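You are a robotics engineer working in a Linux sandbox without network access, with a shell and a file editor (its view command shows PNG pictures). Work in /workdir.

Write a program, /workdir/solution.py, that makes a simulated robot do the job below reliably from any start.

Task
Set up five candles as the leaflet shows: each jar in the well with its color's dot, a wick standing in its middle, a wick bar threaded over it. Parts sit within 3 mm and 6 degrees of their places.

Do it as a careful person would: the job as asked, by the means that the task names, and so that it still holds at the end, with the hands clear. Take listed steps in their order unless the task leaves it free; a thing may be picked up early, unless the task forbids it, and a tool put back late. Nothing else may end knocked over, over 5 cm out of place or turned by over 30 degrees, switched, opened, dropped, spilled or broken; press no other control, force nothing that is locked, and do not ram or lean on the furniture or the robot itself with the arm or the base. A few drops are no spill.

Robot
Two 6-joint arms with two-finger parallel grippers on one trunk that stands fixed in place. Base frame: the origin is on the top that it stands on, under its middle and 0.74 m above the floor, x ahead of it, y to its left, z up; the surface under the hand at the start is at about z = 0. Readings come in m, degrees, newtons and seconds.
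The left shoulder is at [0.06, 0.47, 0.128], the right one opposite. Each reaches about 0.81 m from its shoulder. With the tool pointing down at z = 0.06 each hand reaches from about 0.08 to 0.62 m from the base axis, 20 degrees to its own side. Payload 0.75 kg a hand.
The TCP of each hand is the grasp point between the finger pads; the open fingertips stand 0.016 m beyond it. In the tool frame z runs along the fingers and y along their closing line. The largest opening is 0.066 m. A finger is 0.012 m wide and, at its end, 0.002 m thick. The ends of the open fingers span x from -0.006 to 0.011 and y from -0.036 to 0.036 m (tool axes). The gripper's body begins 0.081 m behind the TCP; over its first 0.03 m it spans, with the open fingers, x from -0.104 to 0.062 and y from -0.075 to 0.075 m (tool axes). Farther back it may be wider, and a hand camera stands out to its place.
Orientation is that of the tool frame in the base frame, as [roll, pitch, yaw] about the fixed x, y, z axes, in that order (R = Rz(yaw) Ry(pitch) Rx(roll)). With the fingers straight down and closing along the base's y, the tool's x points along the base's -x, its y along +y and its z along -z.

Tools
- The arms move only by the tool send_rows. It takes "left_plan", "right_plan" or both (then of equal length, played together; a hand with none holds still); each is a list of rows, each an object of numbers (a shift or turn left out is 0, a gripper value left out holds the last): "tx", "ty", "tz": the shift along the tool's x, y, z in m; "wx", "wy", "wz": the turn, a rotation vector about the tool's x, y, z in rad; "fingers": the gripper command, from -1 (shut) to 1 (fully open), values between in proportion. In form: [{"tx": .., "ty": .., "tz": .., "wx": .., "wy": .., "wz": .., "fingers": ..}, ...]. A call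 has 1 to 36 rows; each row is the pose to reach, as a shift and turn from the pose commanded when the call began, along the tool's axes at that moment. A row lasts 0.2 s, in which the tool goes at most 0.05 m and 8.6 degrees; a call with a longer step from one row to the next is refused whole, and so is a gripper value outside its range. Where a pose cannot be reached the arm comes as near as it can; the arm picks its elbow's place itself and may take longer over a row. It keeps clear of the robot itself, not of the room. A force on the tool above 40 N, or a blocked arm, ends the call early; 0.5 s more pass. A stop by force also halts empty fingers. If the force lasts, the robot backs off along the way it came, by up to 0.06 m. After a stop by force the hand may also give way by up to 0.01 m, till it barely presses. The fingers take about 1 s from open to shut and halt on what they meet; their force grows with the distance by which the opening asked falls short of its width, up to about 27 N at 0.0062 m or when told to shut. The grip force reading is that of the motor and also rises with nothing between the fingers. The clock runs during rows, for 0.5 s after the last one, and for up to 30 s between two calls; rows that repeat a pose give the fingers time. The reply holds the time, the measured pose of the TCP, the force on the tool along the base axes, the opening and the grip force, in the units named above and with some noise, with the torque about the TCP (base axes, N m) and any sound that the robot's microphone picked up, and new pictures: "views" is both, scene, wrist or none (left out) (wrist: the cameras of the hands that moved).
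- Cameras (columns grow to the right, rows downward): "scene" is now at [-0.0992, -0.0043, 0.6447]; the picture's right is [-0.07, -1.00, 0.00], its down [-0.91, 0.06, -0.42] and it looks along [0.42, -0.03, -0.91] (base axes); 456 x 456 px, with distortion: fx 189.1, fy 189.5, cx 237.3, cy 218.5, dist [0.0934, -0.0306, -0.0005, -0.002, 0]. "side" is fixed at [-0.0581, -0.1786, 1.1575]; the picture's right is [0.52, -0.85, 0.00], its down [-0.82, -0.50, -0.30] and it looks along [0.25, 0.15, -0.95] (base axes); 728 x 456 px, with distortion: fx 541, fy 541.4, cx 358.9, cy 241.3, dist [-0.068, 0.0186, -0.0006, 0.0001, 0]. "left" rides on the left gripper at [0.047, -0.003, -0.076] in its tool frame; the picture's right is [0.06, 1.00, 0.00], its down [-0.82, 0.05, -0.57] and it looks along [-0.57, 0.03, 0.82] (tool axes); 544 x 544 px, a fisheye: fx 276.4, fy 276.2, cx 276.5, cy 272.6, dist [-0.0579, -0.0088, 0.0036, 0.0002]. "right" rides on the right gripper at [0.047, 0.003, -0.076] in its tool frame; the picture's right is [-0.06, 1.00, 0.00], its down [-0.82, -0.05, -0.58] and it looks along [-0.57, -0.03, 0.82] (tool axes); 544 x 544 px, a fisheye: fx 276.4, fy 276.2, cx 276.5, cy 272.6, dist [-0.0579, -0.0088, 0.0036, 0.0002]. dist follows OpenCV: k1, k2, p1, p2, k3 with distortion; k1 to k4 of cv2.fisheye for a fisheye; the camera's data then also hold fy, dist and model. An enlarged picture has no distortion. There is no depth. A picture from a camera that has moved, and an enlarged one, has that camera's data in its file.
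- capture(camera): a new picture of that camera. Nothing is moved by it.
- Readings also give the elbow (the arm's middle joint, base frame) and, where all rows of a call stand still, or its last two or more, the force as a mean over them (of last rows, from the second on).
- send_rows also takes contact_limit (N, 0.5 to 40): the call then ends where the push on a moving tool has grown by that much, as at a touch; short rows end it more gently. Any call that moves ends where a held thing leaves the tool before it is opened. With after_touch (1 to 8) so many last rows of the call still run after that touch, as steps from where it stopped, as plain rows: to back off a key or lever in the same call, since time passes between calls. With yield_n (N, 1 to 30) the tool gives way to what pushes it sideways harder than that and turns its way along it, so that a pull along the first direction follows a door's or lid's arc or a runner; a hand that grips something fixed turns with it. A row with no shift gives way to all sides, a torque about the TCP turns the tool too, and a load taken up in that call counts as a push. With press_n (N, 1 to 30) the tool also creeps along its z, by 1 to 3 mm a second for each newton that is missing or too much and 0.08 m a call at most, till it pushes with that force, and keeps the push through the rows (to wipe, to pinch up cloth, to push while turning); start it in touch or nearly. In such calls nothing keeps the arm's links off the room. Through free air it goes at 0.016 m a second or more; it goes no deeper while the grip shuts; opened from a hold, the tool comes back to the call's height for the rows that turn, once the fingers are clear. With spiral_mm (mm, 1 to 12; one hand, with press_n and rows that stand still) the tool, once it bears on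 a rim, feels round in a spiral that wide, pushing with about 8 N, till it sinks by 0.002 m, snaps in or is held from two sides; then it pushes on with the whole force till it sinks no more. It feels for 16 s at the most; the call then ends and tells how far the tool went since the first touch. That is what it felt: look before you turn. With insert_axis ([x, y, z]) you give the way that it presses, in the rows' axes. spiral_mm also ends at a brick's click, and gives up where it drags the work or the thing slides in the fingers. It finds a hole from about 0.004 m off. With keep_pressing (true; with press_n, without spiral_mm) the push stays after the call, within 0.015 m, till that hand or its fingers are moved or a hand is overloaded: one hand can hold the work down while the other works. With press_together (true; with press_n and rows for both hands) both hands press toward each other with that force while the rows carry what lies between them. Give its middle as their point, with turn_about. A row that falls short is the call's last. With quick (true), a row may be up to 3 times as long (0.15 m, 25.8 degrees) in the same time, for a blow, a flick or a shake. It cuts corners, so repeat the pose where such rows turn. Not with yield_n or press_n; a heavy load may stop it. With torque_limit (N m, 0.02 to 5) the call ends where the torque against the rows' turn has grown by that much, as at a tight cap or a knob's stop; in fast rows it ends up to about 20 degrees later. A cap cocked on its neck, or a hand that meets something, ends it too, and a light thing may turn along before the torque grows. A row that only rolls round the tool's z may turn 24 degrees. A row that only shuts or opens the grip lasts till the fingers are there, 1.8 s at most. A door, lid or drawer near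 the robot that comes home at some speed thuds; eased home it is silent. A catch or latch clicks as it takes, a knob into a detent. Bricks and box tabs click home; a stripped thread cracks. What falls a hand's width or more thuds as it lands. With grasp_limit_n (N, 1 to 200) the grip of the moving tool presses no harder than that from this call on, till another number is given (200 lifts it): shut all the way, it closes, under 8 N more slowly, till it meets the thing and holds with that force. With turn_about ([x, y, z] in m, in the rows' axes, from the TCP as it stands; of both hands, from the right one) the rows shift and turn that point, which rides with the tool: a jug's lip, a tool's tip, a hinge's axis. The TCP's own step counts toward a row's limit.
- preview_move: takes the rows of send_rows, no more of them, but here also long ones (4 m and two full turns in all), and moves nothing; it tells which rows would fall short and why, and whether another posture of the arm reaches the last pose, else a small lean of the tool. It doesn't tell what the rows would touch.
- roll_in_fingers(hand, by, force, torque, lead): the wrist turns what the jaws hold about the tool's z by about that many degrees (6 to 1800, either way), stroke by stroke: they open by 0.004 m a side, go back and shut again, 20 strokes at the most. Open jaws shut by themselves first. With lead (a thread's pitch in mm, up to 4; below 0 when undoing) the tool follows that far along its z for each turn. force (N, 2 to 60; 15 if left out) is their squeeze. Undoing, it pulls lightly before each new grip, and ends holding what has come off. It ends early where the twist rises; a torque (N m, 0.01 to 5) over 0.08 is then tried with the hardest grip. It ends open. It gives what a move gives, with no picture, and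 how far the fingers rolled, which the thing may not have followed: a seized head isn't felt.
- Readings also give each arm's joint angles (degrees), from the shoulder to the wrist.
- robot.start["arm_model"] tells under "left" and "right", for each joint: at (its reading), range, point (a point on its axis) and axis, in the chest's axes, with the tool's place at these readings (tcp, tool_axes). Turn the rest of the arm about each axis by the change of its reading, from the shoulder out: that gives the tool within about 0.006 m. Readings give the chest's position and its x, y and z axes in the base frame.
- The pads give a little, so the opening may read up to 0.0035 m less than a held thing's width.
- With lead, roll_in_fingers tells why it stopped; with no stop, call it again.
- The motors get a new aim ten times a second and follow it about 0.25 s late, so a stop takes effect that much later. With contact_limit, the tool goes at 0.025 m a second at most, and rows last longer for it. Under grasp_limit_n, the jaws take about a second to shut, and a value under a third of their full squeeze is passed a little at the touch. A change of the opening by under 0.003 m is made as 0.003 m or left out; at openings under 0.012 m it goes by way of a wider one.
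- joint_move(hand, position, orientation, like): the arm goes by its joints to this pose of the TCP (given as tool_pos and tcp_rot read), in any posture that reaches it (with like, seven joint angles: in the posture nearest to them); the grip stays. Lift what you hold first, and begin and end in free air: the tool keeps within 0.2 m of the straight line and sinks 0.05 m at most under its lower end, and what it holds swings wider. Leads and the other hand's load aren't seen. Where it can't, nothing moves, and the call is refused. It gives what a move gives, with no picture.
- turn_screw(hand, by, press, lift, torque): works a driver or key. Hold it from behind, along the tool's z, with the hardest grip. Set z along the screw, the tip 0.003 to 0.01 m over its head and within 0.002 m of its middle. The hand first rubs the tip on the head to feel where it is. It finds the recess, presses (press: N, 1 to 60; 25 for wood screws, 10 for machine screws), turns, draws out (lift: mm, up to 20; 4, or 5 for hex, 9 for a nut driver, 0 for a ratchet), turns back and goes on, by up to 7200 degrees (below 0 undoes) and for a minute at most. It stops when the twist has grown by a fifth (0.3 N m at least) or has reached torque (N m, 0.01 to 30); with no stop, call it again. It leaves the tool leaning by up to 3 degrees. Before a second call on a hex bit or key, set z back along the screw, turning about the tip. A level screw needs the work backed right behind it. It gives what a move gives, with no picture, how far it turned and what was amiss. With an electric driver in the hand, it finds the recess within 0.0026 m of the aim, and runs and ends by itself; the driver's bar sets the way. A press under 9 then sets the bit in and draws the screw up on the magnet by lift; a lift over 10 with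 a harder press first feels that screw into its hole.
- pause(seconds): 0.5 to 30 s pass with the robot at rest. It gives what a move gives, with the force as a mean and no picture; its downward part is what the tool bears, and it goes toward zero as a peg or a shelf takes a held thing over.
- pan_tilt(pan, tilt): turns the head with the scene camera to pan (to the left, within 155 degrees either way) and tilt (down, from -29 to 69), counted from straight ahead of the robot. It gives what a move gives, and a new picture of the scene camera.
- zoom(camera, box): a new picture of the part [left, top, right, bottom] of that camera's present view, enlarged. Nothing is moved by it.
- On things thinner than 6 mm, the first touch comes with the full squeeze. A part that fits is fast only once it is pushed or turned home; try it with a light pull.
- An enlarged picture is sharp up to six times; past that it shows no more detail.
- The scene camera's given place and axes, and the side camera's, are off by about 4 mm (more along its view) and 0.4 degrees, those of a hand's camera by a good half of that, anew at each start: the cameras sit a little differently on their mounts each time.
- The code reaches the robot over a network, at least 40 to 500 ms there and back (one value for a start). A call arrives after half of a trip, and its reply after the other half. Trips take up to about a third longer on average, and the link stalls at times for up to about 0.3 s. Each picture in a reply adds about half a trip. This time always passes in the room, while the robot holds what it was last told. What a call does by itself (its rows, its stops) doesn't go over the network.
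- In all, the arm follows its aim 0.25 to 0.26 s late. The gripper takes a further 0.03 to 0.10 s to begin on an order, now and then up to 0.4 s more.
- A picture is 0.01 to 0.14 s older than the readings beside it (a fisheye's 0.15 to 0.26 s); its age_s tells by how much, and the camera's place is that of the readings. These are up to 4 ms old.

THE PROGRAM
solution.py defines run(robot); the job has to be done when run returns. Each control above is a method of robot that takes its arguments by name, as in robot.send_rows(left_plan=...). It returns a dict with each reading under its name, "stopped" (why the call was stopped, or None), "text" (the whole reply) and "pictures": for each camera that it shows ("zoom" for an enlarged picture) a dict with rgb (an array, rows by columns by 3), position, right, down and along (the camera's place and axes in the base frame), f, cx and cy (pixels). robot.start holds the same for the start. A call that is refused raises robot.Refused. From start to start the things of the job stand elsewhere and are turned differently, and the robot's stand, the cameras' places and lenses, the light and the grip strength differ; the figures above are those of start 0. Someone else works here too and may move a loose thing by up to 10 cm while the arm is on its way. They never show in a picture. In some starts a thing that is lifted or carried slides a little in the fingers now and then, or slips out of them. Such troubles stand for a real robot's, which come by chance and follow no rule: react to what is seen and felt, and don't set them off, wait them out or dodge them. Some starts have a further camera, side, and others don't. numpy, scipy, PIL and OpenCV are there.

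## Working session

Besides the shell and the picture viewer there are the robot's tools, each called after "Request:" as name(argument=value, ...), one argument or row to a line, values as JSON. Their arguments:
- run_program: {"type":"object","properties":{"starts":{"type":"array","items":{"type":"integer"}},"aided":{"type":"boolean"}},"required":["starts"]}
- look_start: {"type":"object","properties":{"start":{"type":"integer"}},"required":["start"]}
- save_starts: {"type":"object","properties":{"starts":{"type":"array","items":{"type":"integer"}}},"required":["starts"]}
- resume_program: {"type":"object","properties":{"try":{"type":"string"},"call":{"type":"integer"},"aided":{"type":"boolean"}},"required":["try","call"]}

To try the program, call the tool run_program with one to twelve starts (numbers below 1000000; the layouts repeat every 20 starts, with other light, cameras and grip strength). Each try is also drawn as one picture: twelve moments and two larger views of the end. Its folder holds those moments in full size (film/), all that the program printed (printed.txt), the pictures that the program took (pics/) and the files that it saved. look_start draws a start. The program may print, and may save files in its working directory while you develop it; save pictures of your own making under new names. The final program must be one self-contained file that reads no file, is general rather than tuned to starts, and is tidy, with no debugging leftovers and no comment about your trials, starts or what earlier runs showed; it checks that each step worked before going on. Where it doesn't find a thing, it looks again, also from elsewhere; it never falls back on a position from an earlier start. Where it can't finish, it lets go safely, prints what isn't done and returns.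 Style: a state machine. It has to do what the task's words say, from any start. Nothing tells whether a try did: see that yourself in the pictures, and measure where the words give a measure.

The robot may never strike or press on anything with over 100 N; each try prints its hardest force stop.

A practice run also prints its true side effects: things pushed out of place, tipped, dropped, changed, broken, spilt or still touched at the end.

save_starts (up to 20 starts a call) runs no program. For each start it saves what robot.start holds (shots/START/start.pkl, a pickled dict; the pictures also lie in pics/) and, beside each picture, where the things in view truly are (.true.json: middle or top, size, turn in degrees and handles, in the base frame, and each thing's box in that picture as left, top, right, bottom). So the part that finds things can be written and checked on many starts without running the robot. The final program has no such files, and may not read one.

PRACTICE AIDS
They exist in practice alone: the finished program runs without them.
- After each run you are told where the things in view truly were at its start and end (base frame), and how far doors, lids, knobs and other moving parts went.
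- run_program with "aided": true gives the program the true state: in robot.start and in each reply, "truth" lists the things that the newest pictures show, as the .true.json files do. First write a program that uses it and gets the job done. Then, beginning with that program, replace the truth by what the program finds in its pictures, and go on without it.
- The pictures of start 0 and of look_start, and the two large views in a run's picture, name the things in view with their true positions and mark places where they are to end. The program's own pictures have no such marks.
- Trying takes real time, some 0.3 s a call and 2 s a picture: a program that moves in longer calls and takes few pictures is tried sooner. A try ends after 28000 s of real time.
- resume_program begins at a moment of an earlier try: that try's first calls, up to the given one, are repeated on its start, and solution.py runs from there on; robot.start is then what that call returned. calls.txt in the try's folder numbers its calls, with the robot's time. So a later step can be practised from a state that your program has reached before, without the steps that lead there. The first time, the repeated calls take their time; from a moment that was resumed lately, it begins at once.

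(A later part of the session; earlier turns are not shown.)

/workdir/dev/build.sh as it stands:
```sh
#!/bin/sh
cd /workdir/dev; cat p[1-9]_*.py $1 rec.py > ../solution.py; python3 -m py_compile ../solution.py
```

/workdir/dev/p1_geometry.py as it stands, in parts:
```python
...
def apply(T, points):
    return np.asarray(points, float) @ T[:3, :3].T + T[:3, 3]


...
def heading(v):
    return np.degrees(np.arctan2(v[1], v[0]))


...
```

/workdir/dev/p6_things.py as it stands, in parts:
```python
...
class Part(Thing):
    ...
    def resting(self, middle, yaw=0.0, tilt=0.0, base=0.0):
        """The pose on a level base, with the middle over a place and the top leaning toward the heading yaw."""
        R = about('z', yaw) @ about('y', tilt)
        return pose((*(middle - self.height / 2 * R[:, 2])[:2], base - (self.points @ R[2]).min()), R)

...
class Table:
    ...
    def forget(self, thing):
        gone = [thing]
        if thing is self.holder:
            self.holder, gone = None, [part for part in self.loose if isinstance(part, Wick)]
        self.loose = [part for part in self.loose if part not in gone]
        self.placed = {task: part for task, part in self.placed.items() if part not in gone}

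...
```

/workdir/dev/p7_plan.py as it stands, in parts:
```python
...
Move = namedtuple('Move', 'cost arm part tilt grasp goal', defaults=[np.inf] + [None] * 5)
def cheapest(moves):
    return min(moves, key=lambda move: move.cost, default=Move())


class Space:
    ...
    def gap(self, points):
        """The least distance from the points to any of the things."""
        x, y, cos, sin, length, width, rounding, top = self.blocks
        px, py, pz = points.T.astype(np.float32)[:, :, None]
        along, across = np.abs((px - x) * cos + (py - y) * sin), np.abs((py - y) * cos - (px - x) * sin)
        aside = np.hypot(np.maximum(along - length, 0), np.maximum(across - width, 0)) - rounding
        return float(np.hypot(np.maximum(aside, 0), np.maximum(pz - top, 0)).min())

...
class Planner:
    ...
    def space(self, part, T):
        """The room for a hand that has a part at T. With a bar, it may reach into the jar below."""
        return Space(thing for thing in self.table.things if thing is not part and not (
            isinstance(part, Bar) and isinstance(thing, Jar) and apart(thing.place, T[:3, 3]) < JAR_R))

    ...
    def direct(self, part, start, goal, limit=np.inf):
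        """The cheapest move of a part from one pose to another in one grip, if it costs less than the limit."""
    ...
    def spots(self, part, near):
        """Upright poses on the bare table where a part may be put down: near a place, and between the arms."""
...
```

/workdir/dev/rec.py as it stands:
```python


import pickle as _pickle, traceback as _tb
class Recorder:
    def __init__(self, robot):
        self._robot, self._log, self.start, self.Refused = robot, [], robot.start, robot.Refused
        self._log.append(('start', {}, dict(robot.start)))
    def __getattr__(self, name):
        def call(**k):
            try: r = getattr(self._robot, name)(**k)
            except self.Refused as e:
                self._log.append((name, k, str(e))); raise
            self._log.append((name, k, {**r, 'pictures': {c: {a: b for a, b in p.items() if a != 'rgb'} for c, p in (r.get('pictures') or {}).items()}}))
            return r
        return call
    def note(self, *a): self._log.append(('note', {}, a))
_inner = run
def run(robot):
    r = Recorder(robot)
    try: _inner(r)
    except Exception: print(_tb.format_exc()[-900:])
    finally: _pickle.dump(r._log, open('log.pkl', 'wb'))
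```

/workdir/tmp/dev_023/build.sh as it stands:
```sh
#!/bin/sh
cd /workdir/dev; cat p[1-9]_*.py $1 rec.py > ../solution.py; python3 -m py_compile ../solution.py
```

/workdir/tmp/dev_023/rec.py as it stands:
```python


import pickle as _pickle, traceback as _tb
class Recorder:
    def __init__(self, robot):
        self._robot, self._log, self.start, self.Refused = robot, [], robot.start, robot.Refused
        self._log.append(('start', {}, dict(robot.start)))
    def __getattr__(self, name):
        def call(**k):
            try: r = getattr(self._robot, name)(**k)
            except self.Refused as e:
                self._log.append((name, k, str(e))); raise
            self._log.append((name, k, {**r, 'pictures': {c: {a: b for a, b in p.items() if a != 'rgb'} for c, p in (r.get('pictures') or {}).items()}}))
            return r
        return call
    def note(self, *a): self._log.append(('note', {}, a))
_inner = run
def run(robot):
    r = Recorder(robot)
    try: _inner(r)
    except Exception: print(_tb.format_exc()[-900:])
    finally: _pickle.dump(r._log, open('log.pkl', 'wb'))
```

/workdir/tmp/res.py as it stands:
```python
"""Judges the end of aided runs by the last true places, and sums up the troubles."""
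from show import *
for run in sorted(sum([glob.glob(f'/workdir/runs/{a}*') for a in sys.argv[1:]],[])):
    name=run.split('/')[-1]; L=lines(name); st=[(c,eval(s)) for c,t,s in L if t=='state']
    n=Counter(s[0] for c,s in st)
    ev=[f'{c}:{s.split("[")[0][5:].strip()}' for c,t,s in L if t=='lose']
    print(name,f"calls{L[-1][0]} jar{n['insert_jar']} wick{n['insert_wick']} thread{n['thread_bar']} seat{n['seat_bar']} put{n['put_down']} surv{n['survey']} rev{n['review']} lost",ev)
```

```bash
cd /workdir; cat > dev/x_lay.py <<'E'

class Lay(Job):
    todo, done = None, False

    def choose(self):
        table, planner = self.table, self.planner
        if self.done:
            return super().choose()
        if self.todo is None:
            self.todo = [part for part in table.loose if isinstance(part, Jar)][:4]
        while self.todo:
            jar = self.todo.pop()
            jar.tilts = (55, 45, 70, 90, 110, -45, -70, -90)
            best = Move()
            turn_ = (0, 85, 170, -100)[len(self.todo)]
            for spot in planner.spots(jar, jar.place):
                for arm in self.arms:
                    goal = jar.resting(spot[:3, 3], heading(arm.shoulder - spot[:3, 3]) + turn_, 90)
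                    if planner.space(jar, goal).gap(apply(goal, jar.points)) > 0.03:
                        best = cheapest([best, planner.direct(jar, jar.T, goal, best.cost)])
            if best.arm:
                self.move, self.arm, self.part, self.task = best, best.arm, jar, (Bar, 0)
                return self.approach
        for part in [part for part in table.loose if isinstance(part, Jar)]:
            table.forget(part)
        self.done, self.searched = True, False
        self.failures.clear()
        return self.survey


def run(robot):
    Lay(robot).run()
E
sh dev/build.sh x_lay.py
```

```text
(no output)
```

Request:
run_program(
  starts=[46,22],
  aided=true,
)

```text
start 46: the program ran to its end; ended at 1356 s after 699 calls; force stops 0; side effects: none; picture: runs/031_start46/film.png
truly, at the start (base frame, m): red candle jar middle [0.254, -0.541, 0.031], turned -176.0 degrees; waxed wick middle [0.395, -0.152, 0.051], turned -104.0 degrees; wick bar middle [0.363, 0.051, 0.008], turned -26.0 degrees; yellow candle jar middle [0.346, -0.533, 0.031], turned -10.0 degrees; waxed wick middle [0.386, -0.19, 0.051], turned -104.0 degrees; wick bar middle [0.496, 0.117, 0.008], turned 126.0 degrees; green candle jar middle [0.28, 0.219, 0.031], turned -13.0 degrees; waxed wick middle [0.376, -0.229, 0.051], turned -104.0 degrees; wick bar middle [0.368, 0.188, 0.008], turned 123.0 degrees; blue candle jar middle [0.472, 0.273, 0.031], turned -18.0 degrees; waxed wick middle [0.367, -0.268, 0.051], turned -104.0 degrees; wick bar middle [0.457, -0.071, 0.008], turned -84.0 degrees; purple candle jar middle [0.36, 0.391, 0.031], turned -167.0 degrees; waxed wick middle [0.358, -0.307, 0.051], turned -104.0 degrees; wick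 bar middle [0.374, -0.091, 0.008], turned 8.0 degrees; pouring slate middle [0.254, -0.1, 0.009], turned -90.0 degrees
truly, at the end (base frame, m): red candle jar middle [0.261, 0.063, 0.04], turned -106.0 degrees; waxed wick middle [0.261, -0.017, 0.061], turned -104.0 degrees; wick bar middle [0.261, -0.265, 0.074], turned 180.0 degrees; yellow candle jar middle [0.261, -0.017, 0.04], turned 58.0 degrees; waxed wick middle [0.26, -0.099, 0.061], turned -104.0 degrees; wick bar middle [0.26, -0.018, 0.074], turned -180.0 degrees; green candle jar middle [0.26, -0.099, 0.04], turned -49.0 degrees; waxed wick middle [0.261, -0.181, 0.061], turned -104.0 degrees; wick bar middle [0.261, 0.064, 0.074], turned 179.0 degrees; blue candle jar middle [0.26, -0.181, 0.04], turned 174.0 degrees; waxed wick middle [0.261, -0.263, 0.061], turned -90.0 degrees; wick bar middle [0.259, -0.1, 0.074], turned -180.0 degrees; purple candle jar middle [0.261, -0.263, 0.04], turned 88.0 degrees; waxed wick middle [0.261, 0.063, 0.061], turned -77.0 degrees; wick bar middle [0.26, -0.182, 0.074], turned 0.0 degrees; red mosaic tile middle [0.257, 0.5, 0.008], turned -65.0 degrees
All five candles are set up.

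start 22: the program ran to its end; ended at 1257 s after 726 calls; force stops 0; side effects: none; picture: runs/031_start22/film.png
truly, at the start (base frame, m): red candle jar middle [0.44, -0.451, 0.031], turned 166.0 degrees; waxed wick middle [0.418, -0.193, 0.051], turned -100.0 degrees; wick bar middle [0.403, 0.063, 0.008], turned -89.0 degrees; yellow candle jar middle [0.258, -0.405, 0.031], turned 128.0 degrees; waxed wick middle [0.411, -0.233, 0.051], turned -100.0 degrees; wick bar middle [0.485, -0.061, 0.008], turned 38.0 degrees; green candle jar middle [0.528, 0.245, 0.031], turned -1.0 degrees; waxed wick middle [0.405, -0.272, 0.051], turned -100.0 degrees; wick bar middle [0.402, -0.035, 0.008], turned -70.0 degrees; blue candle jar middle [0.314, 0.294, 0.031], turned -96.0 degrees; waxed wick middle [0.398, -0.311, 0.051], turned -100.0 degrees; wick bar middle [0.336, 0.174, 0.008], turned -156.0 degrees; purple candle jar middle [0.232, 0.172, 0.031], turned 42.0 degrees; waxed wick middle [0.391, -0.351, 0.051], turned -100.0 degrees; wick bar middle [0.453, 0.113, 0.008], turned -89.0 degrees; wick holder middle [0.405, -0.272, 0.006], turned -100.0 degrees
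truly, at the end (base frame, m): red candle jar middle [0.26, 0.065, 0.04], turned -60.0 degrees; waxed wick middle [0.261, -0.017, 0.061], turned -91.0 degrees; wick bar middle [0.26, 0.063, 0.074], turned 0.0 degrees; yellow candle jar middle [0.261, -0.017, 0.04], turned 27.0 degrees; waxed wick middle [0.26, -0.1, 0.061], turned -104.0 degrees; wick bar middle [0.259, -0.099, 0.074], turned 1.0 degrees; green candle jar middle [0.261, -0.1, 0.04], turned -105.0 degrees; waxed wick middle [0.261, -0.182, 0.061], turned -124.0 degrees; wick bar middle [0.26, -0.017, 0.074], turned -180.0 degrees; blue candle jar middle [0.261, -0.182, 0.04], turned -178.0 degrees; waxed wick middle [0.26, -0.264, 0.061], turned -73.0 degrees; wick bar middle [0.26, -0.263, 0.074], turned 0.0 degrees; purple candle jar middle [0.26, -0.264, 0.04], turned 11.0 degrees; waxed wick middle [0.26, 0.064, 0.061], turned -76.0 degrees; wick bar middle [0.26, -0.181, 0.074], turned -180.0 degrees; red mosaic tile middle [0.257, 0.5, 0.008], turned -65.0 degrees
All five candles are set up.
```

```bash
cd /workdir/tmp; python3 res.py 031; for r in 46 22; do python3 show.py 031_start$r 0 520 plan,ends,lose | cut -c1-150; done; cat b12.py
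```

```text
031_start22 calls726 jar5 wick6 thread5 seat5 put11 surv2 rev1 lost ['199:yellow jar']
031_start46 calls699 jar5 wick6 thread5 seat5 put10 surv2 rev1 lost []
129 ends p157 red jar [118.3 30.7 27.3] lean90.2 yaw86 [-99.6 -995.0 -3.9]
133 ends p161 yellow jar [430.4 -389.8 27.7] lean89.2 yaw-165 [-963.6 -266.8 13.9]
136 ends p164 green jar [86.7 -207.1 27.8] lean90.0 yaw68 [313.3 949.7 0.8]
143 ends p171 blue jar [167.0 148.3 26.6] lean90.2 yaw-19 [-956.3 292.3 -2.8]
144 plan red jar right cost7.3 tilt47 at[115 -18 34] goal[120 -80 0]
168 plan red jar left cost0.3 tilt10 at[120 -81 52] goal[258 67 9]
200 plan yellow jar right cost5.5 tilt46 at[384 -404 35] goal[300 -400 0]
222 plan yellow jar right cost0.0 tilt0 at[300 -400 52] goal[258 -15 9]
252 plan green jar right cost5.4 tilt35 at[102 -159 33] goal[120 0 0]
271 plan green jar right cost0.2 tilt0 at[122 2 52] goal[259 -97 9]
298 plan blue jar left cost5.6 tilt45 at[121 162 34] goal[100 200 0]
322 plan blue jar right cost4.1 tilt30 at[101 197 52] goal[259 -179 9]
356 plan purple jar left cost3.3 tilt0 at[359 394 51] goal[120 -60 0]
375 plan purple jar right cost0.1 tilt0 at[119 -57 52] goal[259 -261 9]
403 plan wick right cost3.5 tilt20 at[359 -306 89] goal[258 67 16]
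427 plan wick right cost1.9 tilt0 at[397 -147 89] goal[258 -15 16]
458 plan wick right cost1.6 tilt0 at[386 -186 89] goal[259 -97 16]
482 plan wick right cost1.6 tilt0 at[376 -224 89] goal[259 -179 16]
506 plan wick right cost1.6 tilt0 at[370 -265 89] goal[259 -261 16]
127 ends p152 red jar [125.1 -30.0 26.3] lean90.8 yaw81 [-148.5 -988.8 -13.5]
131 ends p156 yellow jar [171.6 -238.2 26.6] lean89.6 yaw-178 [-999.4 -35.3 6.4]
138 ends p163 green jar [137.9 188.0 26.3] lean90.1 yaw95 [76.7 -997.1 -1.6]
141 ends p166 blue jar [288.3 281.8 26.9] lean90.1 yaw-42 [-907.5 420.1 -0.9]
142 plan red jar right cost5.5 tilt48 at[116 -78 32] goal[100 -160 0]
168 plan red jar right cost0.8 tilt10 at[100 -160 52] goal[265 63 9]
195 plan yellow jar right cost5.7 tilt45 at[123 -240 34] goal[140 -180 0]
199 lose p228 yellow jar [171.6 -238.2 26.6] lean89.6 yaw-178 -> yellow jar[17.7 -236.7 26.6] lean89.5 yaw-1 missing0
204 ends p233 yellow jar [79.4 -240.8 27.2] lean90.7 yaw-2 [-998.1 59.9 -11.5]
205 plan yellow jar right cost6.1 tilt36 at[29 -238 32] goal[140 -140 0]
226 plan yellow jar right cost0.0 tilt0 at[141 -136 52] goal[265 -19 9]
253 plan green jar right cost5.8 tilt45 at[142 140 33] goal[140 -160 0]
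274 plan green jar right cost0.0 tilt0 at[141 -156 52] goal[265 -101 9]
295 plan blue jar left cost5.4 tilt47 at[244 300 34] goal[280 340 0]
319 plan blue jar left cost3.0 tilt0 at[284 338 52] goal[140 0 0]
336 plan blue jar right cost0.0 tilt0 at[141 1 52] goal[266 -183 9]
365 plan purple jar right cost4.0 tilt30 at[236 169 52] goal[266 -265 9]
390 plan wick right cost3.5 tilt20 at[401 -355 90] goal[265 63 16]
420 plan wick right cost1.9 tilt0 at[431 -194 90] goal[265 -19 16]
450 plan wick right cost1.7 tilt0 at[420 -232 89] goal[265 -101 16]
473 plan wick right cost1.7 tilt0 at[411 -271 89] goal[266 -183 16]
497 plan wick right cost1.6 tilt0 at[405 -311 89] goal[266 -265 16]
from show import *
E={}
for run in sorted(sum([glob.glob(f'/workdir/runs/{a}*') for a in sys.argv[1:]],[])):
    log=pickle.load(open(run+'/log.pkl','rb')); T=[r['truth'] for n,k,r in log if isinstance(r,dict) and r.get('truth')]
    sl=[t for x in T for t in x if 'slate' in t['name']][-1]['centre']; wells=np.array([(sl[0]+0.006,sl[1]+(2-k)*0.082) for k in range(5)])
    last={}
    for x in T[-5:]:
        for t in x:
            d=np.array(t['centre'][:2])-wells; k=np.argmin(np.hypot(*d.T))
            if np.hypot(*d[k])<0.02 and 'slate' not in t['name']: last[t['name'].split()[-1],k]=(*(d[k]*1000),t['tilt'],wrap(t['yaw'],180))
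    for (n,k),v in last.items(): E.setdefault(n,[]).append(v+(np.array(v[:2])-last['jar',k][:2]).tolist().__class__(()).__class__(()) if 0 else (*v,*(np.array(v[:2])-last['jar',k][:2])))
for n,v in E.items():
    v=np.array(v); print(n,len(v),'mean',v.mean(0),'sd',v.std(0),'dist',np.percentile(np.hypot(v[:,0],v[:,1]),[50,90,100]),'to jar',np.percentile(np.hypot(v[:,4],v[:,5]),[50,90,100]),'tilt',v[:,2].max())
B=[]
for run in sorted(sum([glob.glob(f'/workdir/runs/{a}*') for a in sys.argv[1:]],[])):
    log=pickle.load(open(run+'/log.pkl','rb'))
    for n,k,r in log:
        if n!='note': continue
        if r[0]=='state': st=r
        if r[0]=='down' and st[1]=='seat_bar': d=r[2]
        if r[0]=='check' and st[2]=='bar' and st[1]=='check': B.append(np.r_[d[:3]*1000,r[2][:3]*1000,st[3]=='left',st[4]])
B=np.array(B)
for s in(0,1): print('held',B[B[:,6]==s].mean(0),B[B[:,6]==s].std(0))
```

View /workdir/runs/031_start46/film.png

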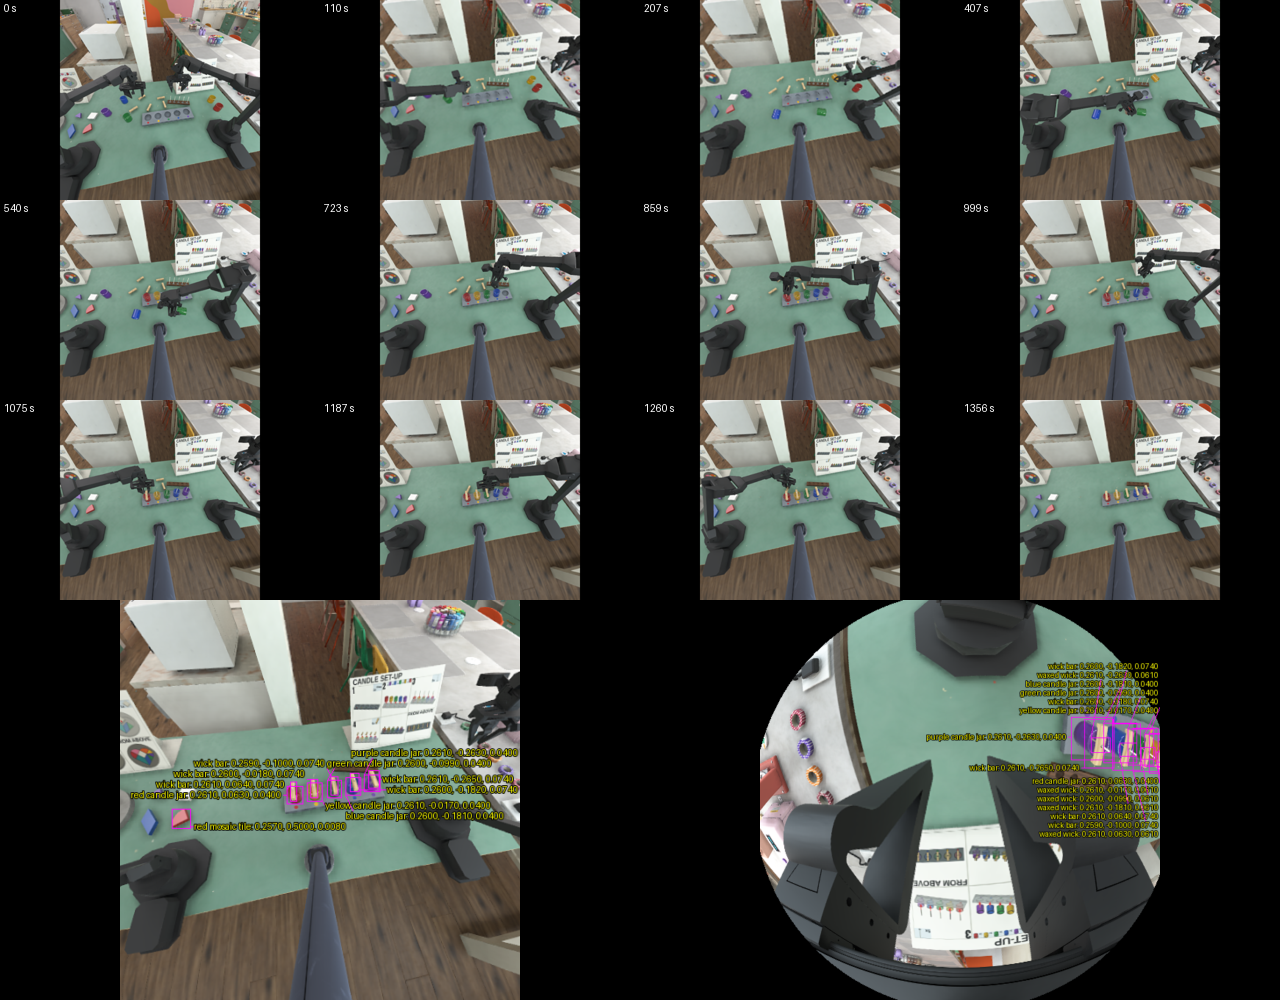

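```bash
cd /workdir; sh dev/build.sh
```

```text
(no output)
```

Request:
run_program(
  starts=[53,57,60,50,51,52,54,55],
)

```text
start 53: the program ran to its end; ended at 942 s after 535 calls; force stops 0; side effects: none; picture: runs/032_start53/film.png
truly, at the start (base frame, m): red candle jar middle [0.169, -0.37, 0.031], turned -140.0 degrees; waxed wick middle [0.358, -0.151, 0.051], turned -92.0 degrees; wick bar middle [0.485, 0.072, 0.008], turned -107.0 degrees; yellow candle jar middle [0.405, -0.48, 0.031], turned -13.0 degrees; waxed wick middle [0.357, -0.191, 0.051], turned -92.0 degrees; wick bar middle [0.463, -0.166, 0.008], turned -66.0 degrees; green candle jar middle [0.119, 0.139, 0.031], turned -58.0 degrees; waxed wick middle [0.355, -0.231, 0.051], turned -92.0 degrees; wick bar middle [0.328, 0.213, 0.008], turned -175.0 degrees; blue candle jar middle [0.525, 0.253, 0.031], turned -111.0 degrees; waxed wick middle [0.354, -0.271, 0.051], turned -92.0 degrees; wick bar middle [0.414, -0.023, 0.008], turned 173.0 degrees; purple candle jar middle [0.245, 0.32, 0.031], turned 109.0 degrees; waxed wick middle [0.352, -0.311, 0.051], turned -92.0 degrees; wick bar middle [0.41, 0.179, 0.008], turned 121.0 degrees; leaflet middle [0.607, -0.415, 0.133], turned -90.0 degrees
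truly, at the end (base frame, m): red candle jar middle [0.26, 0.064, 0.04], turned 39.0 degrees; waxed wick middle [0.26, -0.017, 0.061], turned -104.0 degrees; wick bar middle [0.261, -0.264, 0.074], turned 180.0 degrees; yellow candle jar middle [0.26, -0.017, 0.04], turned 47.0 degrees; waxed wick middle [0.26, -0.101, 0.061], turned -105.0 degrees; wick bar middle [0.26, -0.017, 0.074], turned 180.0 degrees; green candle jar middle [0.26, -0.101, 0.04], turned -59.0 degrees; waxed wick middle [0.26, -0.182, 0.061], turned -103.0 degrees; wick bar middle [0.259, -0.181, 0.074], turned 0.0 degrees; blue candle jar middle [0.26, -0.181, 0.04], turned 174.0 degrees; waxed wick middle [0.26, -0.264, 0.061], turned -74.0 degrees; wick bar middle [0.259, -0.1, 0.074], turned -180.0 degrees; purple candle jar middle [0.26, -0.263, 0.04], turned 34.0 degrees; waxed wick middle [0.26, 0.064, 0.061], turned -76.0 degrees; wick bar middle [0.26, 0.064, 0.074], turned -180.0 degrees; red mosaic tile middle [0.257, 0.5, 0.008], turned -65.0 degrees
All five candles are set up.

start 57: the program ran to its end; ended at 229 s after 119 calls; force stops 0; side effects: none; picture: runs/032_start57/film.png
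truly, at the start (base frame, m): red candle jar middle [0.392, -0.522, 0.031], turned -73.0 degrees; waxed wick middle [0.384, -0.254, 0.051], turned -75.0 degrees; wick bar middle [0.368, 0.043, 0.008], turned 92.0 degrees; yellow candle jar middle [0.199, -0.438, 0.031], turned -53.0 degrees; waxed wick middle [0.394, -0.292, 0.051], turned -75.0 degrees; wick bar middle [0.504, 0.036, 0.008], turned 20.0 degrees; green candle jar middle [0.256, 0.172, 0.031], turned 2.0 degrees; waxed wick middle [0.405, -0.331, 0.051], turned -75.0 degrees; wick bar middle [0.418, -0.054, 0.008], turned 6.0 degrees; blue candle jar middle [0.121, 0.028, 0.031], turned -73.0 degrees; waxed wick middle [0.415, -0.369, 0.051], turned -75.0 degrees; wick bar middle [0.399, -0.102, 0.008], turned 4.0 degrees; purple candle jar middle [0.342, 0.26, 0.031], turned 43.0 degrees; waxed wick middle [0.426, -0.408, 0.051], turned -75.0 degrees; wick bar middle [0.434, -0.16, 0.008], turned -155.0 degrees; leaflet middle [0.581, -0.453, 0.133], turned -90.0 degrees
truly, at the end (base frame, m): red candle jar middle [0.26, 0.015, 0.04], turned 3.0 degrees; waxed wick middle [0.384, -0.254, 0.051], turned -75.0 degrees; wick bar middle [0.368, 0.043, 0.008], turned 92.0 degrees; yellow candle jar middle [0.26, -0.067, 0.04], turned -8.0 degrees; waxed wick middle [0.394, -0.292, 0.051], turned -75.0 degrees; wick bar middle [0.504, 0.036, 0.008], turned 20.0 degrees; green candle jar middle [0.253, 0.176, 0.031], turned 3.0 degrees; waxed wick middle [0.405, -0.331, 0.051], turned -75.0 degrees; wick bar middle [0.418, -0.054, 0.008], turned 6.0 degrees; blue candle jar middle [0.121, 0.028, 0.031], turned -73.0 degrees; waxed wick middle [0.415, -0.369, 0.051], turned -75.0 degrees; wick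 bar middle [0.399, -0.102, 0.008], turned 4.0 degrees; purple candle jar middle [0.342, 0.26, 0.031], turned 43.0 degrees; waxed wick middle [0.426, -0.408, 0.051], turned -75.0 degrees; wick bar middle [0.434, -0.16, 0.008], turned -155.0 degrees; blue mosaic tile middle [0.26, 0.55, 0.008], turned -10.0 degrees
lift: the green jar is not seen in the hand
lift: the green jar is not seen in the hand
lift: the green jar is not seen in the hand
lift: the green jar is not seen in the hand
lift: the green jar is not seen in the hand
lift: the green jar is not seen in the hand
lift: the green jar is not seen in the hand
Not done, counted from the left: jar 3, jar 4, jar 5, wick 1, wick 2, wick 3, wick 4, wick 5, bar 1, bar 2, bar 3, bar 4, bar 5

start 60: the program ran to its end; ended at 975 s after 529 calls; force stops 0; side effects: none; picture: runs/032_start60/film.png
truly, at the start (base frame, m): red candle jar middle [0.394, -0.389, 0.031], turned 82.0 degrees; waxed wick middle [0.314, -0.097, 0.051], turned -86.0 degrees; wick bar middle [0.412, -0.128, 0.008], turned -133.0 degrees; yellow candle jar middle [0.334, -0.512, 0.031], turned 169.0 degrees; waxed wick middle [0.317, -0.137, 0.051], turned -86.0 degrees; wick bar middle [0.022, 0.228, 0.008], turned 32.0 degrees; green candle jar middle [0.16, 0.364, 0.031], turned -16.0 degrees; waxed wick middle [0.32, -0.177, 0.051], turned -86.0 degrees; wick bar middle [0.304, 0.117, 0.008], turned 100.0 degrees; blue candle jar middle [0.253, 0.213, 0.031], turned -61.0 degrees; waxed wick middle [0.323, -0.216, 0.051], turned -86.0 degrees; wick bar middle [0.379, 0.242, 0.008], turned 27.0 degrees; purple candle jar middle [0.437, 0.342, 0.031], turned 29.0 degrees; waxed wick middle [0.326, -0.256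, 0.051], turned -86.0 degrees; wick bar middle [0.403, 0.029, 0.008], turned -59.0 degrees; leaflet middle [0.553, -0.418, 0.133], turned -92.0 degrees
truly, at the end (base frame, m): red candle jar middle [0.211, 0.115, 0.04], turned 142.0 degrees; waxed wick middle [0.211, 0.115, 0.061], turned -76.0 degrees; wick bar middle [0.211, -0.051, 0.074], turned 180.0 degrees; yellow candle jar middle [0.21, 0.033, 0.04], turned -101.0 degrees; waxed wick middle [0.21, -0.05, 0.061], turned -90.0 degrees; wick bar middle [0.211, 0.113, 0.074], turned -180.0 degrees; green candle jar middle [0.211, -0.05, 0.04], turned -46.0 degrees; waxed wick middle [0.21, -0.132, 0.061], turned -104.0 degrees; wick bar middle [0.209, -0.214, 0.074], turned 0.0 degrees; blue candle jar middle [0.21, -0.133, 0.04], turned -76.0 degrees; waxed wick middle [0.21, -0.214, 0.061], turned -74.0 degrees; wick bar middle [0.21, -0.132, 0.074], turned -180.0 degrees; purple candle jar middle [0.21, -0.214, 0.04], turned -16.0 degrees; waxed wick middle [0.21, 0.033, 0.061], turned -76.0 degrees; wick bar middle [0.209, 0.032, 0.074], turned 0.0 degrees; red mosaic tile middle [0.207, 0.55, 0.008], turned -65.0 degrees
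All five candles are set up.

start 50: the program ran to its end; ended at 845 s after 492 calls; force stops 0; side effects: none; picture: runs/032_start50/film.png
truly, at the start (base frame, m): red candle jar middle [0.401, -0.625, 0.031], turned -115.0 degrees; waxed wick middle [0.374, -0.383, 0.051], turned -100.0 degrees; wick bar middle [0.266, 0.087, 0.008], turned 121.0 degrees; yellow candle jar middle [0.198, -0.617, 0.031], turned -53.0 degrees; waxed wick middle [0.367, -0.422, 0.051], turned -100.0 degrees; wick bar middle [0.522, -0.065, 0.008], turned 16.0 degrees; green candle jar middle [0.212, -0.033, 0.031], turned -108.0 degrees; waxed wick middle [0.36, -0.461, 0.051], turned -100.0 degrees; wick bar middle [0.456, 0.002, 0.008], turned -48.0 degrees; blue candle jar middle [0.324, -0.041, 0.031], turned -98.0 degrees; waxed wick middle [0.353, -0.501, 0.051], turned -100.0 degrees; wick bar middle [0.499, -0.225, 0.008], turned 96.0 degrees; purple candle jar middle [0.297, 0.181, 0.031], turned -40.0 degrees; waxed wick middle [0.346, -0.54, 0.051], turned -100.0 degrees; wick bar middle [0.41, -0.237, 0.008], turned 40.0 degrees; purple mosaic tile middle [0.374, 0.408, 0.008], turned 110.0 degrees
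truly, at the end (base frame, m): red candle jar middle [0.261, -0.136, 0.04], turned -10.0 degrees; waxed wick middle [0.261, -0.136, 0.061], turned -91.0 degrees; wick bar middle [0.261, -0.383, 0.074], turned 0.0 degrees; yellow candle jar middle [0.261, -0.217, 0.04], turned 52.0 degrees; waxed wick middle [0.261, -0.217, 0.061], turned -119.0 degrees; wick bar middle [0.26, -0.3, 0.074], turned 0.0 degrees; green candle jar middle [0.261, -0.3, 0.04], turned -124.0 degrees; waxed wick middle [0.261, -0.382, 0.061], turned -133.0 degrees; wick bar middle [0.261, -0.464, 0.074], turned -180.0 degrees; blue candle jar middle [0.261, -0.381, 0.04], turned -99.0 degrees; waxed wick middle [0.261, -0.464, 0.061], turned -89.0 degrees; wick bar middle [0.26, -0.218, 0.074], turned 0.0 degrees; purple candle jar middle [0.261, -0.464, 0.04], turned 176.0 degrees; waxed wick middle [0.26, -0.3, 0.061], turned 15.0 degrees; wick bar middle [0.26, -0.136, 0.074], turned 0.0 degrees; blue mosaic tile middle [0.26, 0.4, 0.008], turned -10.0 degrees
All five candles are set up.

start 51: the program ran to its end; ended at 831 s after 473 calls; force stops 0; side effects: none; picture: runs/032_start51/film.png
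truly, at the start (base frame, m): red candle jar middle [0.259, -0.5, 0.031], turned -47.0 degrees; waxed wick middle [0.365, -0.265, 0.051], turned -89.0 degrees; wick bar middle [0.518, 0.078, 0.008], turned 23.0 degrees; yellow candle jar middle [0.321, -0.625, 0.031], turned 64.0 degrees; waxed wick middle [0.365, -0.305, 0.051], turned -89.0 degrees; wick bar middle [0.436, -0.123, 0.008], turned 148.0 degrees; green candle jar middle [0.22, 0.094, 0.031], turned 111.0 degrees; waxed wick middle [0.366, -0.345, 0.051], turned -89.0 degrees; wick bar middle [0.359, -0.091, 0.008], turned 78.0 degrees; blue candle jar middle [0.316, 0.079, 0.031], turned -64.0 degrees; waxed wick middle [0.367, -0.385, 0.051], turned -89.0 degrees; wick bar middle [0.528, -0.085, 0.008], turned -149.0 degrees; purple candle jar middle [0.267, 0.241, 0.031], turned 169.0 degrees; waxed wick middle [0.368, -0.425, 0.051], turned -89.0 degrees; wick bar middle [0.469, -0.212, 0.008], turned -23.0 degrees; purple mosaic tile middle [0.374, 0.508, 0.008], turned 110.0 degrees
truly, at the end (base frame, m): red candle jar middle [0.26, -0.035, 0.04], turned 13.0 degrees; waxed wick middle [0.26, -0.036, 0.061], turned -104.0 degrees; wick bar middle [0.518, 0.078, 0.008], turned 23.0 degrees; yellow candle jar middle [0.261, -0.117, 0.04], turned 154.0 degrees; waxed wick middle [0.26, -0.117, 0.061], turned -104.0 degrees; wick bar middle [0.26, -0.199, 0.074], turned -180.0 degrees; green candle jar middle [0.261, -0.2, 0.04], turned 96.0 degrees; waxed wick middle [0.261, -0.2, 0.061], turned -104.0 degrees; wick bar middle [0.26, -0.036, 0.074], turned 0.0 degrees; blue candle jar middle [0.26, -0.281, 0.04], turned -80.0 degrees; waxed wick middle [0.272, -0.269, 0.06], turned -103.0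 degrees; wick bar middle [0.261, -0.364, 0.074], turned -180.0 degrees; purple candle jar middle [0.261, -0.364, 0.04], turned 94.0 degrees; waxed wick middle [0.26, -0.364, 0.061], turned -76.0 degrees; wick bar middle [0.26, -0.117, 0.074], turned 0.0 degrees; blue mosaic tile middle [0.26, 0.5, 0.008], turned -10.0 degrees
check: no wick stands out of the bar
Not done, counted from the left: wick 4, bar 4

start 52: the program ran to its end; ended at 860 s after 553 calls; force stops 0; side effects: none; picture: runs/032_start52/film.png
truly, at the start (base frame, m): red candle jar middle [0.356, -0.431, 0.031], turned -41.0 degrees; waxed wick middle [0.348, -0.167, 0.051], turned -85.0 degrees; wick bar middle [0.386, 0.1, 0.008], turned 10.0 degrees; yellow candle jar middle [0.212, -0.561, 0.031], turned -36.0 degrees; waxed wick middle [0.352, -0.207, 0.051], turned -85.0 degrees; wick bar middle [0.478, 0.034, 0.008], turned -174.0 degrees; green candle jar middle [0.145, 0.13, 0.031], turned -85.0 degrees; waxed wick middle [0.356, -0.247, 0.051], turned -85.0 degrees; wick bar middle [0.426, -0.097, 0.008], turned 32.0 degrees; blue candle jar middle [0.365, 0.21, 0.031], turned -66.0 degrees; waxed wick middle [0.36, -0.287, 0.051], turned -85.0 degrees; wick bar middle [0.478, -0.016, 0.008], turned 21.0 degrees; purple candle jar middle [0.398, 0.365, 0.031], turned 87.0 degrees; waxed wick middle [0.363, -0.326, 0.051], turned -85.0 degrees; wick bar middle [0.555, 0.109, 0.008], turned -60.0 degrees; wick holder middle [0.356, -0.247, 0.006], turned -85.0 degrees
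truly, at the end (base frame, m): red candle jar middle [0.261, 0.064, 0.04], turned 19.0 degrees; waxed wick middle [0.26, -0.017, 0.061], turned -104.0 degrees; wick bar middle [0.261, 0.064, 0.074], turned 0.0 degrees; yellow candle jar middle [0.26, -0.017, 0.04], turned 54.0 degrees; waxed wick middle [0.26, -0.101, 0.061], turned -104.0 degrees; wick bar middle [0.26, -0.263, 0.074], turned 0.0 degrees; green candle jar middle [0.261, -0.101, 0.04], turned -85.0 degrees; waxed wick middle [0.259, -0.182, 0.061], turned -104.0 degrees; wick bar middle [0.26, -0.017, 0.074], turned 0.0 degrees; blue candle jar middle [0.26, -0.181, 0.04], turned -141.0 degrees; waxed wick middle [0.259, -0.264, 0.061], turned -74.0 degrees; wick bar middle [0.259, -0.1, 0.074], turned 0.0 degrees; purple candle jar middle [0.26, -0.263, 0.04], turned -18.0 degrees; waxed wick middle [0.26, 0.063, 0.061], turned -76.0 degrees; wick bar middle [0.261, -0.182, 0.074], turned -180.0 degrees; red mosaic tile middle [0.257, 0.5, 0.008], turned -65.0 degrees
All five candles are set up.

start 54: the program ran to its end; ended at 802 s after 498 calls; force stops 0; side effects: none; picture: runs/032_start54/film.png
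truly, at the start (base frame, m): red candle jar middle [0.255, -0.567, 0.031], turned 92.0 degrees; waxed wick middle [0.347, -0.254, 0.051], turned -102.0 degrees; wick bar middle [0.374, 0.212, 0.008], turned -141.0 degrees; yellow candle jar middle [0.226, -0.479, 0.031], turned 160.0 degrees; waxed wick middle [0.339, -0.293, 0.051], turned -102.0 degrees; wick bar middle [0.429, -0.178, 0.008], turned -30.0 degrees; green candle jar middle [0.276, 0.144, 0.031], turned -49.0 degrees; waxed wick middle [0.331, -0.332, 0.051], turned -102.0 degrees; wick bar middle [0.393, 0.133, 0.008], turned -36.0 degrees; blue candle jar middle [0.314, -0.028, 0.031], turned -113.0 degrees; waxed wick middle [0.323, -0.371, 0.051], turned -102.0 degrees; wick bar middle [0.327, -0.1, 0.008], turned -4.0 degrees; purple candle jar middle [0.157, 0.286, 0.031], turned 7.0 degrees; waxed wick middle [0.315, -0.41, 0.051], turned -102.0 degrees; wick bar middle [0.419, -0.011, 0.008], turned -92.0 degrees; white mosaic tile middle [0.31, 0.45, 0.008], turned -105.0 degrees
truly, at the end (base frame, m): red candle jar middle [0.21, 0.015, 0.04], turned -163.0 degrees; waxed wick middle [0.21, 0.015, 0.061], turned -104.0 degrees; wick bar middle [0.21, -0.313, 0.074], turned 0.0 degrees; yellow candle jar middle [0.21, -0.067, 0.04], turned -125.0 degrees; waxed wick middle [0.211, -0.068, 0.061], turned -88.0 degrees; wick bar middle [0.21, -0.15, 0.074], turned 0.0 degrees; green candle jar middle [0.21, -0.149, 0.04], turned -64.0 degrees; waxed wick middle [0.21, -0.15, 0.061], turned -104.0 degrees; wick bar middle [0.211, 0.014, 0.074], turned 0.0 degrees; blue candle jar middle [0.21, -0.231, 0.04], turned -113.0 degrees; waxed wick middle [0.21, -0.231, 0.061], turned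 -104.0 degrees; wick bar middle [0.21, -0.068, 0.074], turned 0.0 degrees; purple candle jar middle [0.21, -0.314, 0.04], turned -10.0 degrees; waxed wick middle [0.21, -0.314, 0.061], turned -75.0 degrees; wick bar middle [0.21, -0.231, 0.074], turned 180.0 degrees; blue mosaic tile middle [0.21, 0.55, 0.008], turned -10.0 degrees
All five candles are set up.

start 55: the program ran to its end; ended at 903 s after 567 calls; force stops 0; side effects: none; picture: runs/032_start55/film.png
truly, at the start (base frame, m): red candle jar middle [0.42, -0.541, 0.031], turned 44.0 degrees; waxed wick middle [0.414, -0.208, 0.051], turned -107.0 degrees; wick bar middle [0.461, 0.183, 0.008], turned -61.0 degrees; yellow candle jar middle [0.323, -0.472, 0.031], turned -17.0 degrees; waxed wick middle [0.403, -0.246, 0.051], turned -107.0 degrees; wick bar middle [0.443, 0.028, 0.008], turned -154.0 degrees; green candle jar middle [0.368, 0.302, 0.031], turned 116.0 degrees; waxed wick middle [0.391, -0.284, 0.051], turned -107.0 degrees; wick bar middle [0.415, 0.107, 0.008], turned 21.0 degrees; blue candle jar middle [0.337, 0.186, 0.031], turned -113.0 degrees; waxed wick middle [0.379, -0.323, 0.051], turned -107.0 degrees; wick bar middle [0.395, -0.044, 0.008], turned -17.0 degrees; purple candle jar middle [0.127, 0.228, 0.031], turned -49.0 degrees; waxed wick middle [0.368, -0.361, 0.051], turned -107.0 degrees; wick bar middle [0.399, -0.129, 0.008], turned -148.0 degrees; wick holder middle [0.391, -0.284, 0.006], turned -107.0 degrees
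truly, at the end (base frame, m): red candle jar middle [0.26, 0.065, 0.04], turned 132.0 degrees; waxed wick middle [0.26, -0.018, 0.061], turned -134.0 degrees; wick bar middle [0.261, 0.065, 0.074], turned 1.0 degrees; yellow candle jar middle [0.26, -0.017, 0.04], turned 43.0 degrees; waxed wick middle [0.259, -0.1, 0.061], turned -104.0 degrees; wick bar middle [0.26, -0.181, 0.074], turned 180.0 degrees; green candle jar middle [0.26, -0.101, 0.04], turned 71.0 degrees; waxed wick middle [0.26, -0.182, 0.061], turned -103.0 degrees; wick bar middle [0.26, -0.264, 0.074], turned -180.0 degrees; blue candle jar middle [0.26, -0.181, 0.04], turned -173.0 degrees; waxed wick middle [0.26, -0.263, 0.061], turned -90.0 degrees; wick bar middle [0.259, -0.099, 0.074], turned 0.0 degrees; purple candle jar middle [0.26, -0.263, 0.04], turned -86.0 degrees; waxed wick middle [0.261, 0.064, 0.061], turned -76.0 degrees; wick bar middle [0.26, -0.017, 0.074], turned -180.0 degrees; red mosaic tile middle [0.257, 0.5, 0.008], turned -65.0 degrees
carry: stopped in row 5 (right hand): the held thing left the tool; the commanded pose is now the measured one
carry: stopped in row 12 (right hand): the held thing left the tool; the commanded pose is now the measured one
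All five candles are set up.
```

```bash
cd /workdir/tmp; python3 res.py 032; python3 show.py 032_start57 25 119 plan,held,near,gripped | cut -c1-130 | head -30; python3 show.py 032_start51 370 473 | grep -v "settle\|slate" | cut -c1-140
```

```text
032_start50 calls492 jar5 wick6 thread5 seat5 put2 surv1 rev1 lost []
032_start51 calls473 jar5 wick5 thread5 seat7 put2 surv1 rev1 lost ['421:wick']
032_start52 calls553 jar7 wick7 thread5 seat5 put4 surv1 rev1 lost []
032_start53 calls535 jar5 wick7 thread5 seat5 put4 surv1 rev1 lost []
032_start54 calls498 jar5 wick6 thread5 seat5 put2 surv2 rev1 lost ['37:green jar', '166:purple jar']
032_start55 calls567 jar6 wick5 thread5 seat6 put3 surv3 rev1 lost ['52:red jar', '217:purple jar']
032_start57 calls114 jar2 wick0 thread0 seat0 put0 surv1 rev0 lost []
032_start60 calls529 jar6 wick6 thread5 seat6 put3 surv1 rev1 lost []
37 plan red jar right cost0.3 tilt0 at[391 -522 51] goal[257 15 9]
41 near p051 q0.93 [-1.7 0.7 -1.3][0.1 0.7 0.0] lean0.7
43 near p054 q0.94 [-0.1 -0.1 0.6][0.1 0.7 -0.0] lean0.7
45 gripped 55.2
47 held p059 q0.86 [-0.4 -0.1 0.3][-0.2 0.3 0.0] lean0.3 open55.2
51 held p064 q0.84 [-0.1 0.0 0.1][0.1 0.1 -0.0] lean0.5 open55.2
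53 held p066 q0.86 [0.0 -0.1 0.0][-0.1 -0.0 0.0] lean0.7 open55.2
56 held p070 q0.82 [0.1 0.2 -0.0][0.2 -0.2 -0.0] lean0.5 open55.2
60 plan yellow jar right cost0.8 tilt0 at[198 -437 52] goal[257 -67 9]
63 near p079 q0.93 [-1.1 -1.0 0.4][-0.2 0.5 0.0] lean0.5
65 near p081 q0.95 [-0.6 0.4 0.3][-0.2 0.5 0.0] lean0.5
69 gripped 54.6
71 held p088 q0.89 [0.2 0.4 0.3][0.2 0.4 -0.0] lean0.4 open54.6
75 held p092 q0.88 [-0.1 -0.1 0.1][-0.1 0.1 -0.0] lean0.7 open54.6
78 held p096 q0.88 [0.0 0.0 -0.0][0.0 0.0 -0.0] lean0.8 open54.6
81 held p099 q0.84 [-0.2 -0.4 0.0][-0.5 0.3 0.0] lean0.5 open54.6
85 plan green jar left cost3.5 tilt30 at[251 176 52] goal[257 -149 9]
90 near p110 q0.73 [-0.1 0.8 0.5][0.2 0.1 0.0] lean0.2
92 near p112 q0.78 [-0.3 0.2 -0.3][0.3 -0.0 0.0] lean0.3
94 gripped 55.2
96 held p117 q0.33 [-1.2 2.2 -10.1][-3.8 -2.1 0.0] lean4.1 open55.2
99 held p120 q0.32 [0.9 -1.7 3.1][0.3 0.1 -0.0] lean1.2 open55.2
102 held p124 q0.25 [0.9 -1.6 -0.0][-0.5 -0.1 0.0] lean1.0 open55.2
105 held p127 q0.28 [0.8 -1.5 -1.4][-1.1 -0.5 0.0] lean1.1 open55.2
108 held p131 q0.32 [0.8 -1.5 4.7][-1.1 -0.5 0.0] lean1.6 open55.2
111 held p134 q0.31 [0.4 -0.9 2.0][1.2 0.6 -0.0] lean4.6 open55.2
114 held p137 q0.28 [0.1 -0.5 -1.1][1.3 0.8 0.0] lean5.3 open55.2
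372 held p406 q0.91 [-0.0 0.1 0.1][0.2 -0.0 0.0] lean0.3 open15.3
372 align [-0.2 0.1 0.3][-0.2 0.3 0.2]
374 held p408 q0.91 [-0.0 0.1 0.0][0.1 0.1 -0.0] lean1.5 open15.3
374 down 0.0 [-0.2 -0.8 -6.5][-1.3 0.9 -0.4] lag[-0.08 0.02 -0.44 0.08 0.06 -0.33]
374 state ('seat_bar', 'bar', 'right', 2)
377 held p411 q0.91 [-1.0 -0.0 0.3][-0.0 -0.9 0.0] lean1.1 open15.3
377 down 1000.0 [-0.7 0.3 0.3][-0.1 -1.1 -0.2] lag[-0.03 0.24 -0.13 0.23 -0.29 -0.41]
377 state ('release', 'bar', 'right', 2)
379 state ('check', 'bar', 'right', 2)
380 check p414 q0.93 [-0.7 0.5 0.2][-0.0 0.1 -0.1]
380 state ('choose', 'bar', 'right', 2)
381 plan bar right cost4.3 tilt20 at[531 -78 21] goal[264 -275 65]
381 state ('approach', 'bar', 'right', 3)
384 near p418 q1.00 [0.4 0.7 0.8][-0.2 0.2 0.0] lean0.3
386 near p420 q1.00 [-0.3 -0.3 0.9][-0.2 0.4 -0.0] lean0.4
386 state ('take', 'bar', 'right', 3)
390 gripped 15.3
390 state ('lift', 'bar', 'right', 3)
392 held p426 q0.94 [-0.0 -0.1 0.2][-0.4 0.3 -0.3] lean0.9 open15.3
392 state ('carry', 'bar', 'right', 3)
395 state ('thread_bar', 'bar', 'right', 3)
397 held p431 q0.94 [-0.1 -0.0 0.0][-0.0 0.0 -0.0] lean0.5 open15.3
397 tip p431 0.9545 [0.4 0.2 -0.2] [263.1 -274.4 15.5] lean0.6 yaw0
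400 held p434 q0.91 [-0.0 0.0 0.0][0.1 0.1 0.0] lean0.3 open15.3
400 align [-0.0 -0.8 -1.5][-0.3 -0.2 -0.0]
402 held p436 q0.54 [0.6 -0.4 -0.3][0.1 -2.8 -1.5] lean2.3 open15.3
402 down 0.0 [1.4 -0.6 -3.9][-1.6 -1.6 -1.3] lag[-0.00 0.79 -0.51 0.35 0.04 0.17]
402 state ('seat_bar', 'bar', 'right', 3)
408 held p442 q0.91 [1.0 0.5 4.4][0.2 -8.6 2.0] lean8.7 open15.3
408 down 1000.0 [1.4 1.9 4.8][0.4 -8.7 1.9] lag[0.01 0.30 0.10 -0.15 -0.38 -0.02]
408 state ('seat_bar', 'bar', 'right', 3)
412 held p446 q0.90 [0.1 -0.1 -0.2][-0.4 1.1 -0.0] lean0.9 open15.3
412 down 1000.0 [2.4 -0.9 -0.2][-0.3 0.8 -0.6] lag[0.09 0.26 0.04 -0.01 -0.28 -0.12]
412 state ('seat_bar', 'bar', 'right', 3)
418 held p453 q0.90 [-0.0 -0.1 0.0][-0.1 -0.2 -0.0] lean0.2 open15.3
418 down 1000.0 [0.9 0.4 0.1][-0.2 -0.0 0.2] lag[0.12 0.09 0.29 -0.39 -0.65 0.79]
418 state ('release', 'bar', 'right', 3)
420 state ('check', 'bar', 'right', 3)
421 check p456 q0.99 [0.7 0.8 -0.5][0.0 0.4 0.1]
421 lose p456 wick [262.9 -274.6 15.7] lean0.0 yaw0 -> wick[337.9 -448.4 9.1] lean94.8 yaw-51 missing0
421 state ('choose', 'bar', 'right', 3)
422 plan bar right cost0.2 tilt0 at[266 -274 86] goal[120 -280 0]
422 state ('approach', 'bar', 'right', 3)
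424 near p459 q0.95 [-0.5 -0.0 -0.4][-0.0 0.3 -0.0] lean0.3
426 near p461 q0.99 [-0.2 0.1 0.5][0.0 0.2 -0.0] lean0.2
426 state ('take', 'bar', 'right', 3)
428 gripped 15.3
428 state ('lift', 'bar', 'right', 3)
430 held p465 q0.93 [-0.1 -0.1 -0.0][-0.0 0.3 -0.0] lean0.1 open15.3
430 state ('carry', 'bar', 'right', 3)
432 state ('put_down', 'bar', 'right', 3)
433 held p468 q0.92 [0.0 -0.0 0.0][-0.0 -0.0 -0.0] lean0.2 open15.3
437 state ('choose', 'bar', 'right', 3)
438 state ('choose', 'bar', 'right', 3)
439 state ('choose', 'bar', 'right', 3)
440 state ('choose', 'bar', 'right', 3)
441 plan bar right cost2.8 tilt0 at[120 -277 21] goal[264 -357 65]
441 state ('approach', 'bar', 'right', 4)
443 near p478 q1.00 [0.2 0.2 -2.0][-0.4 0.1 -0.1] lean0.4
445 near p480 q0.97 [-0.3 0.0 0.7][-0.4 0.1 -0.0] lean0.4
445 state ('take', 'bar', 'right', 4)
447 gripped 15.3
447 state ('lift', 'bar', 'right', 4)
449 held p484 q0.92 [-0.1 -0.4 0.1][-0.1 -0.0 0.0] lean0.4 open15.3
449 state ('carry', 'bar', 'right', 4)
451 state ('thread_bar', 'bar', 'right', 4)
453 held p488 q0.95 [0.6 -0.0 0.9][-0.2 -1.9 -0.0] lean1.9 open15.3
453 tip p488 1 [-0.5 -0.1 -0.3] [263.3 -356.8 15.4] lean0.2 yaw0
456 held p491 q0.92 [-0.6 -0.0 -0.8][-0.1 1.9 0.0] lean1.9 open15.3
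456 align [-0.1 0.6 0.8][0.3 -1.9 -0.2]
458 held p493 q0.93 [-0.1 -0.1 0.0][-0.2 0.2 -0.0] lean4.6 open15.3
458 down 0.0 [-0.5 -0.6 -6.7][-1.7 4.3 0.2] lag[-0.02 0.19 -0.52 0.03 0.03 0.02]
458 state ('seat_bar', 'bar', 'right', 4)
462 held p497 q0.93 [0.1 -0.1 -0.1][-0.3 -0.4 0.0] lean0.4 open15.3
462 down 1000.0 [0.7 -0.3 0.0][-0.3 -0.3 0.2] lag[0.08 0.06 0.41 -0.22 -0.76 0.27]
462 state ('release', 'bar', 'right', 4)
464 state ('check', 'bar', 'right', 4)
465 check p500 q0.88 [0.7 -0.2 -0.1][0.0 0.2 0.2]
465 state ('choose', 'bar', 'right', 4)
466 state ('review', 'bar', 'right', 4)
469 review p504 bar 1 [0.7 -0.2 -1.1][-0.0 0.9 -0.1]
470 review p505 bar 1 [0.9 0.4 -1.7][0.1 0.9 -0.1]
471 review p506 bar 0.9787 [0.4 -0.2 -1.2][0.1 0.8 -0.2]
472 review p507 blue jar 0.9 [-0.9 0.8 0.6][0.0 -0.1 -0.0]
473 review p508 bar 0.9681 [1.4 -1.0 -1.0][0.2 0.8 -0.2]
```

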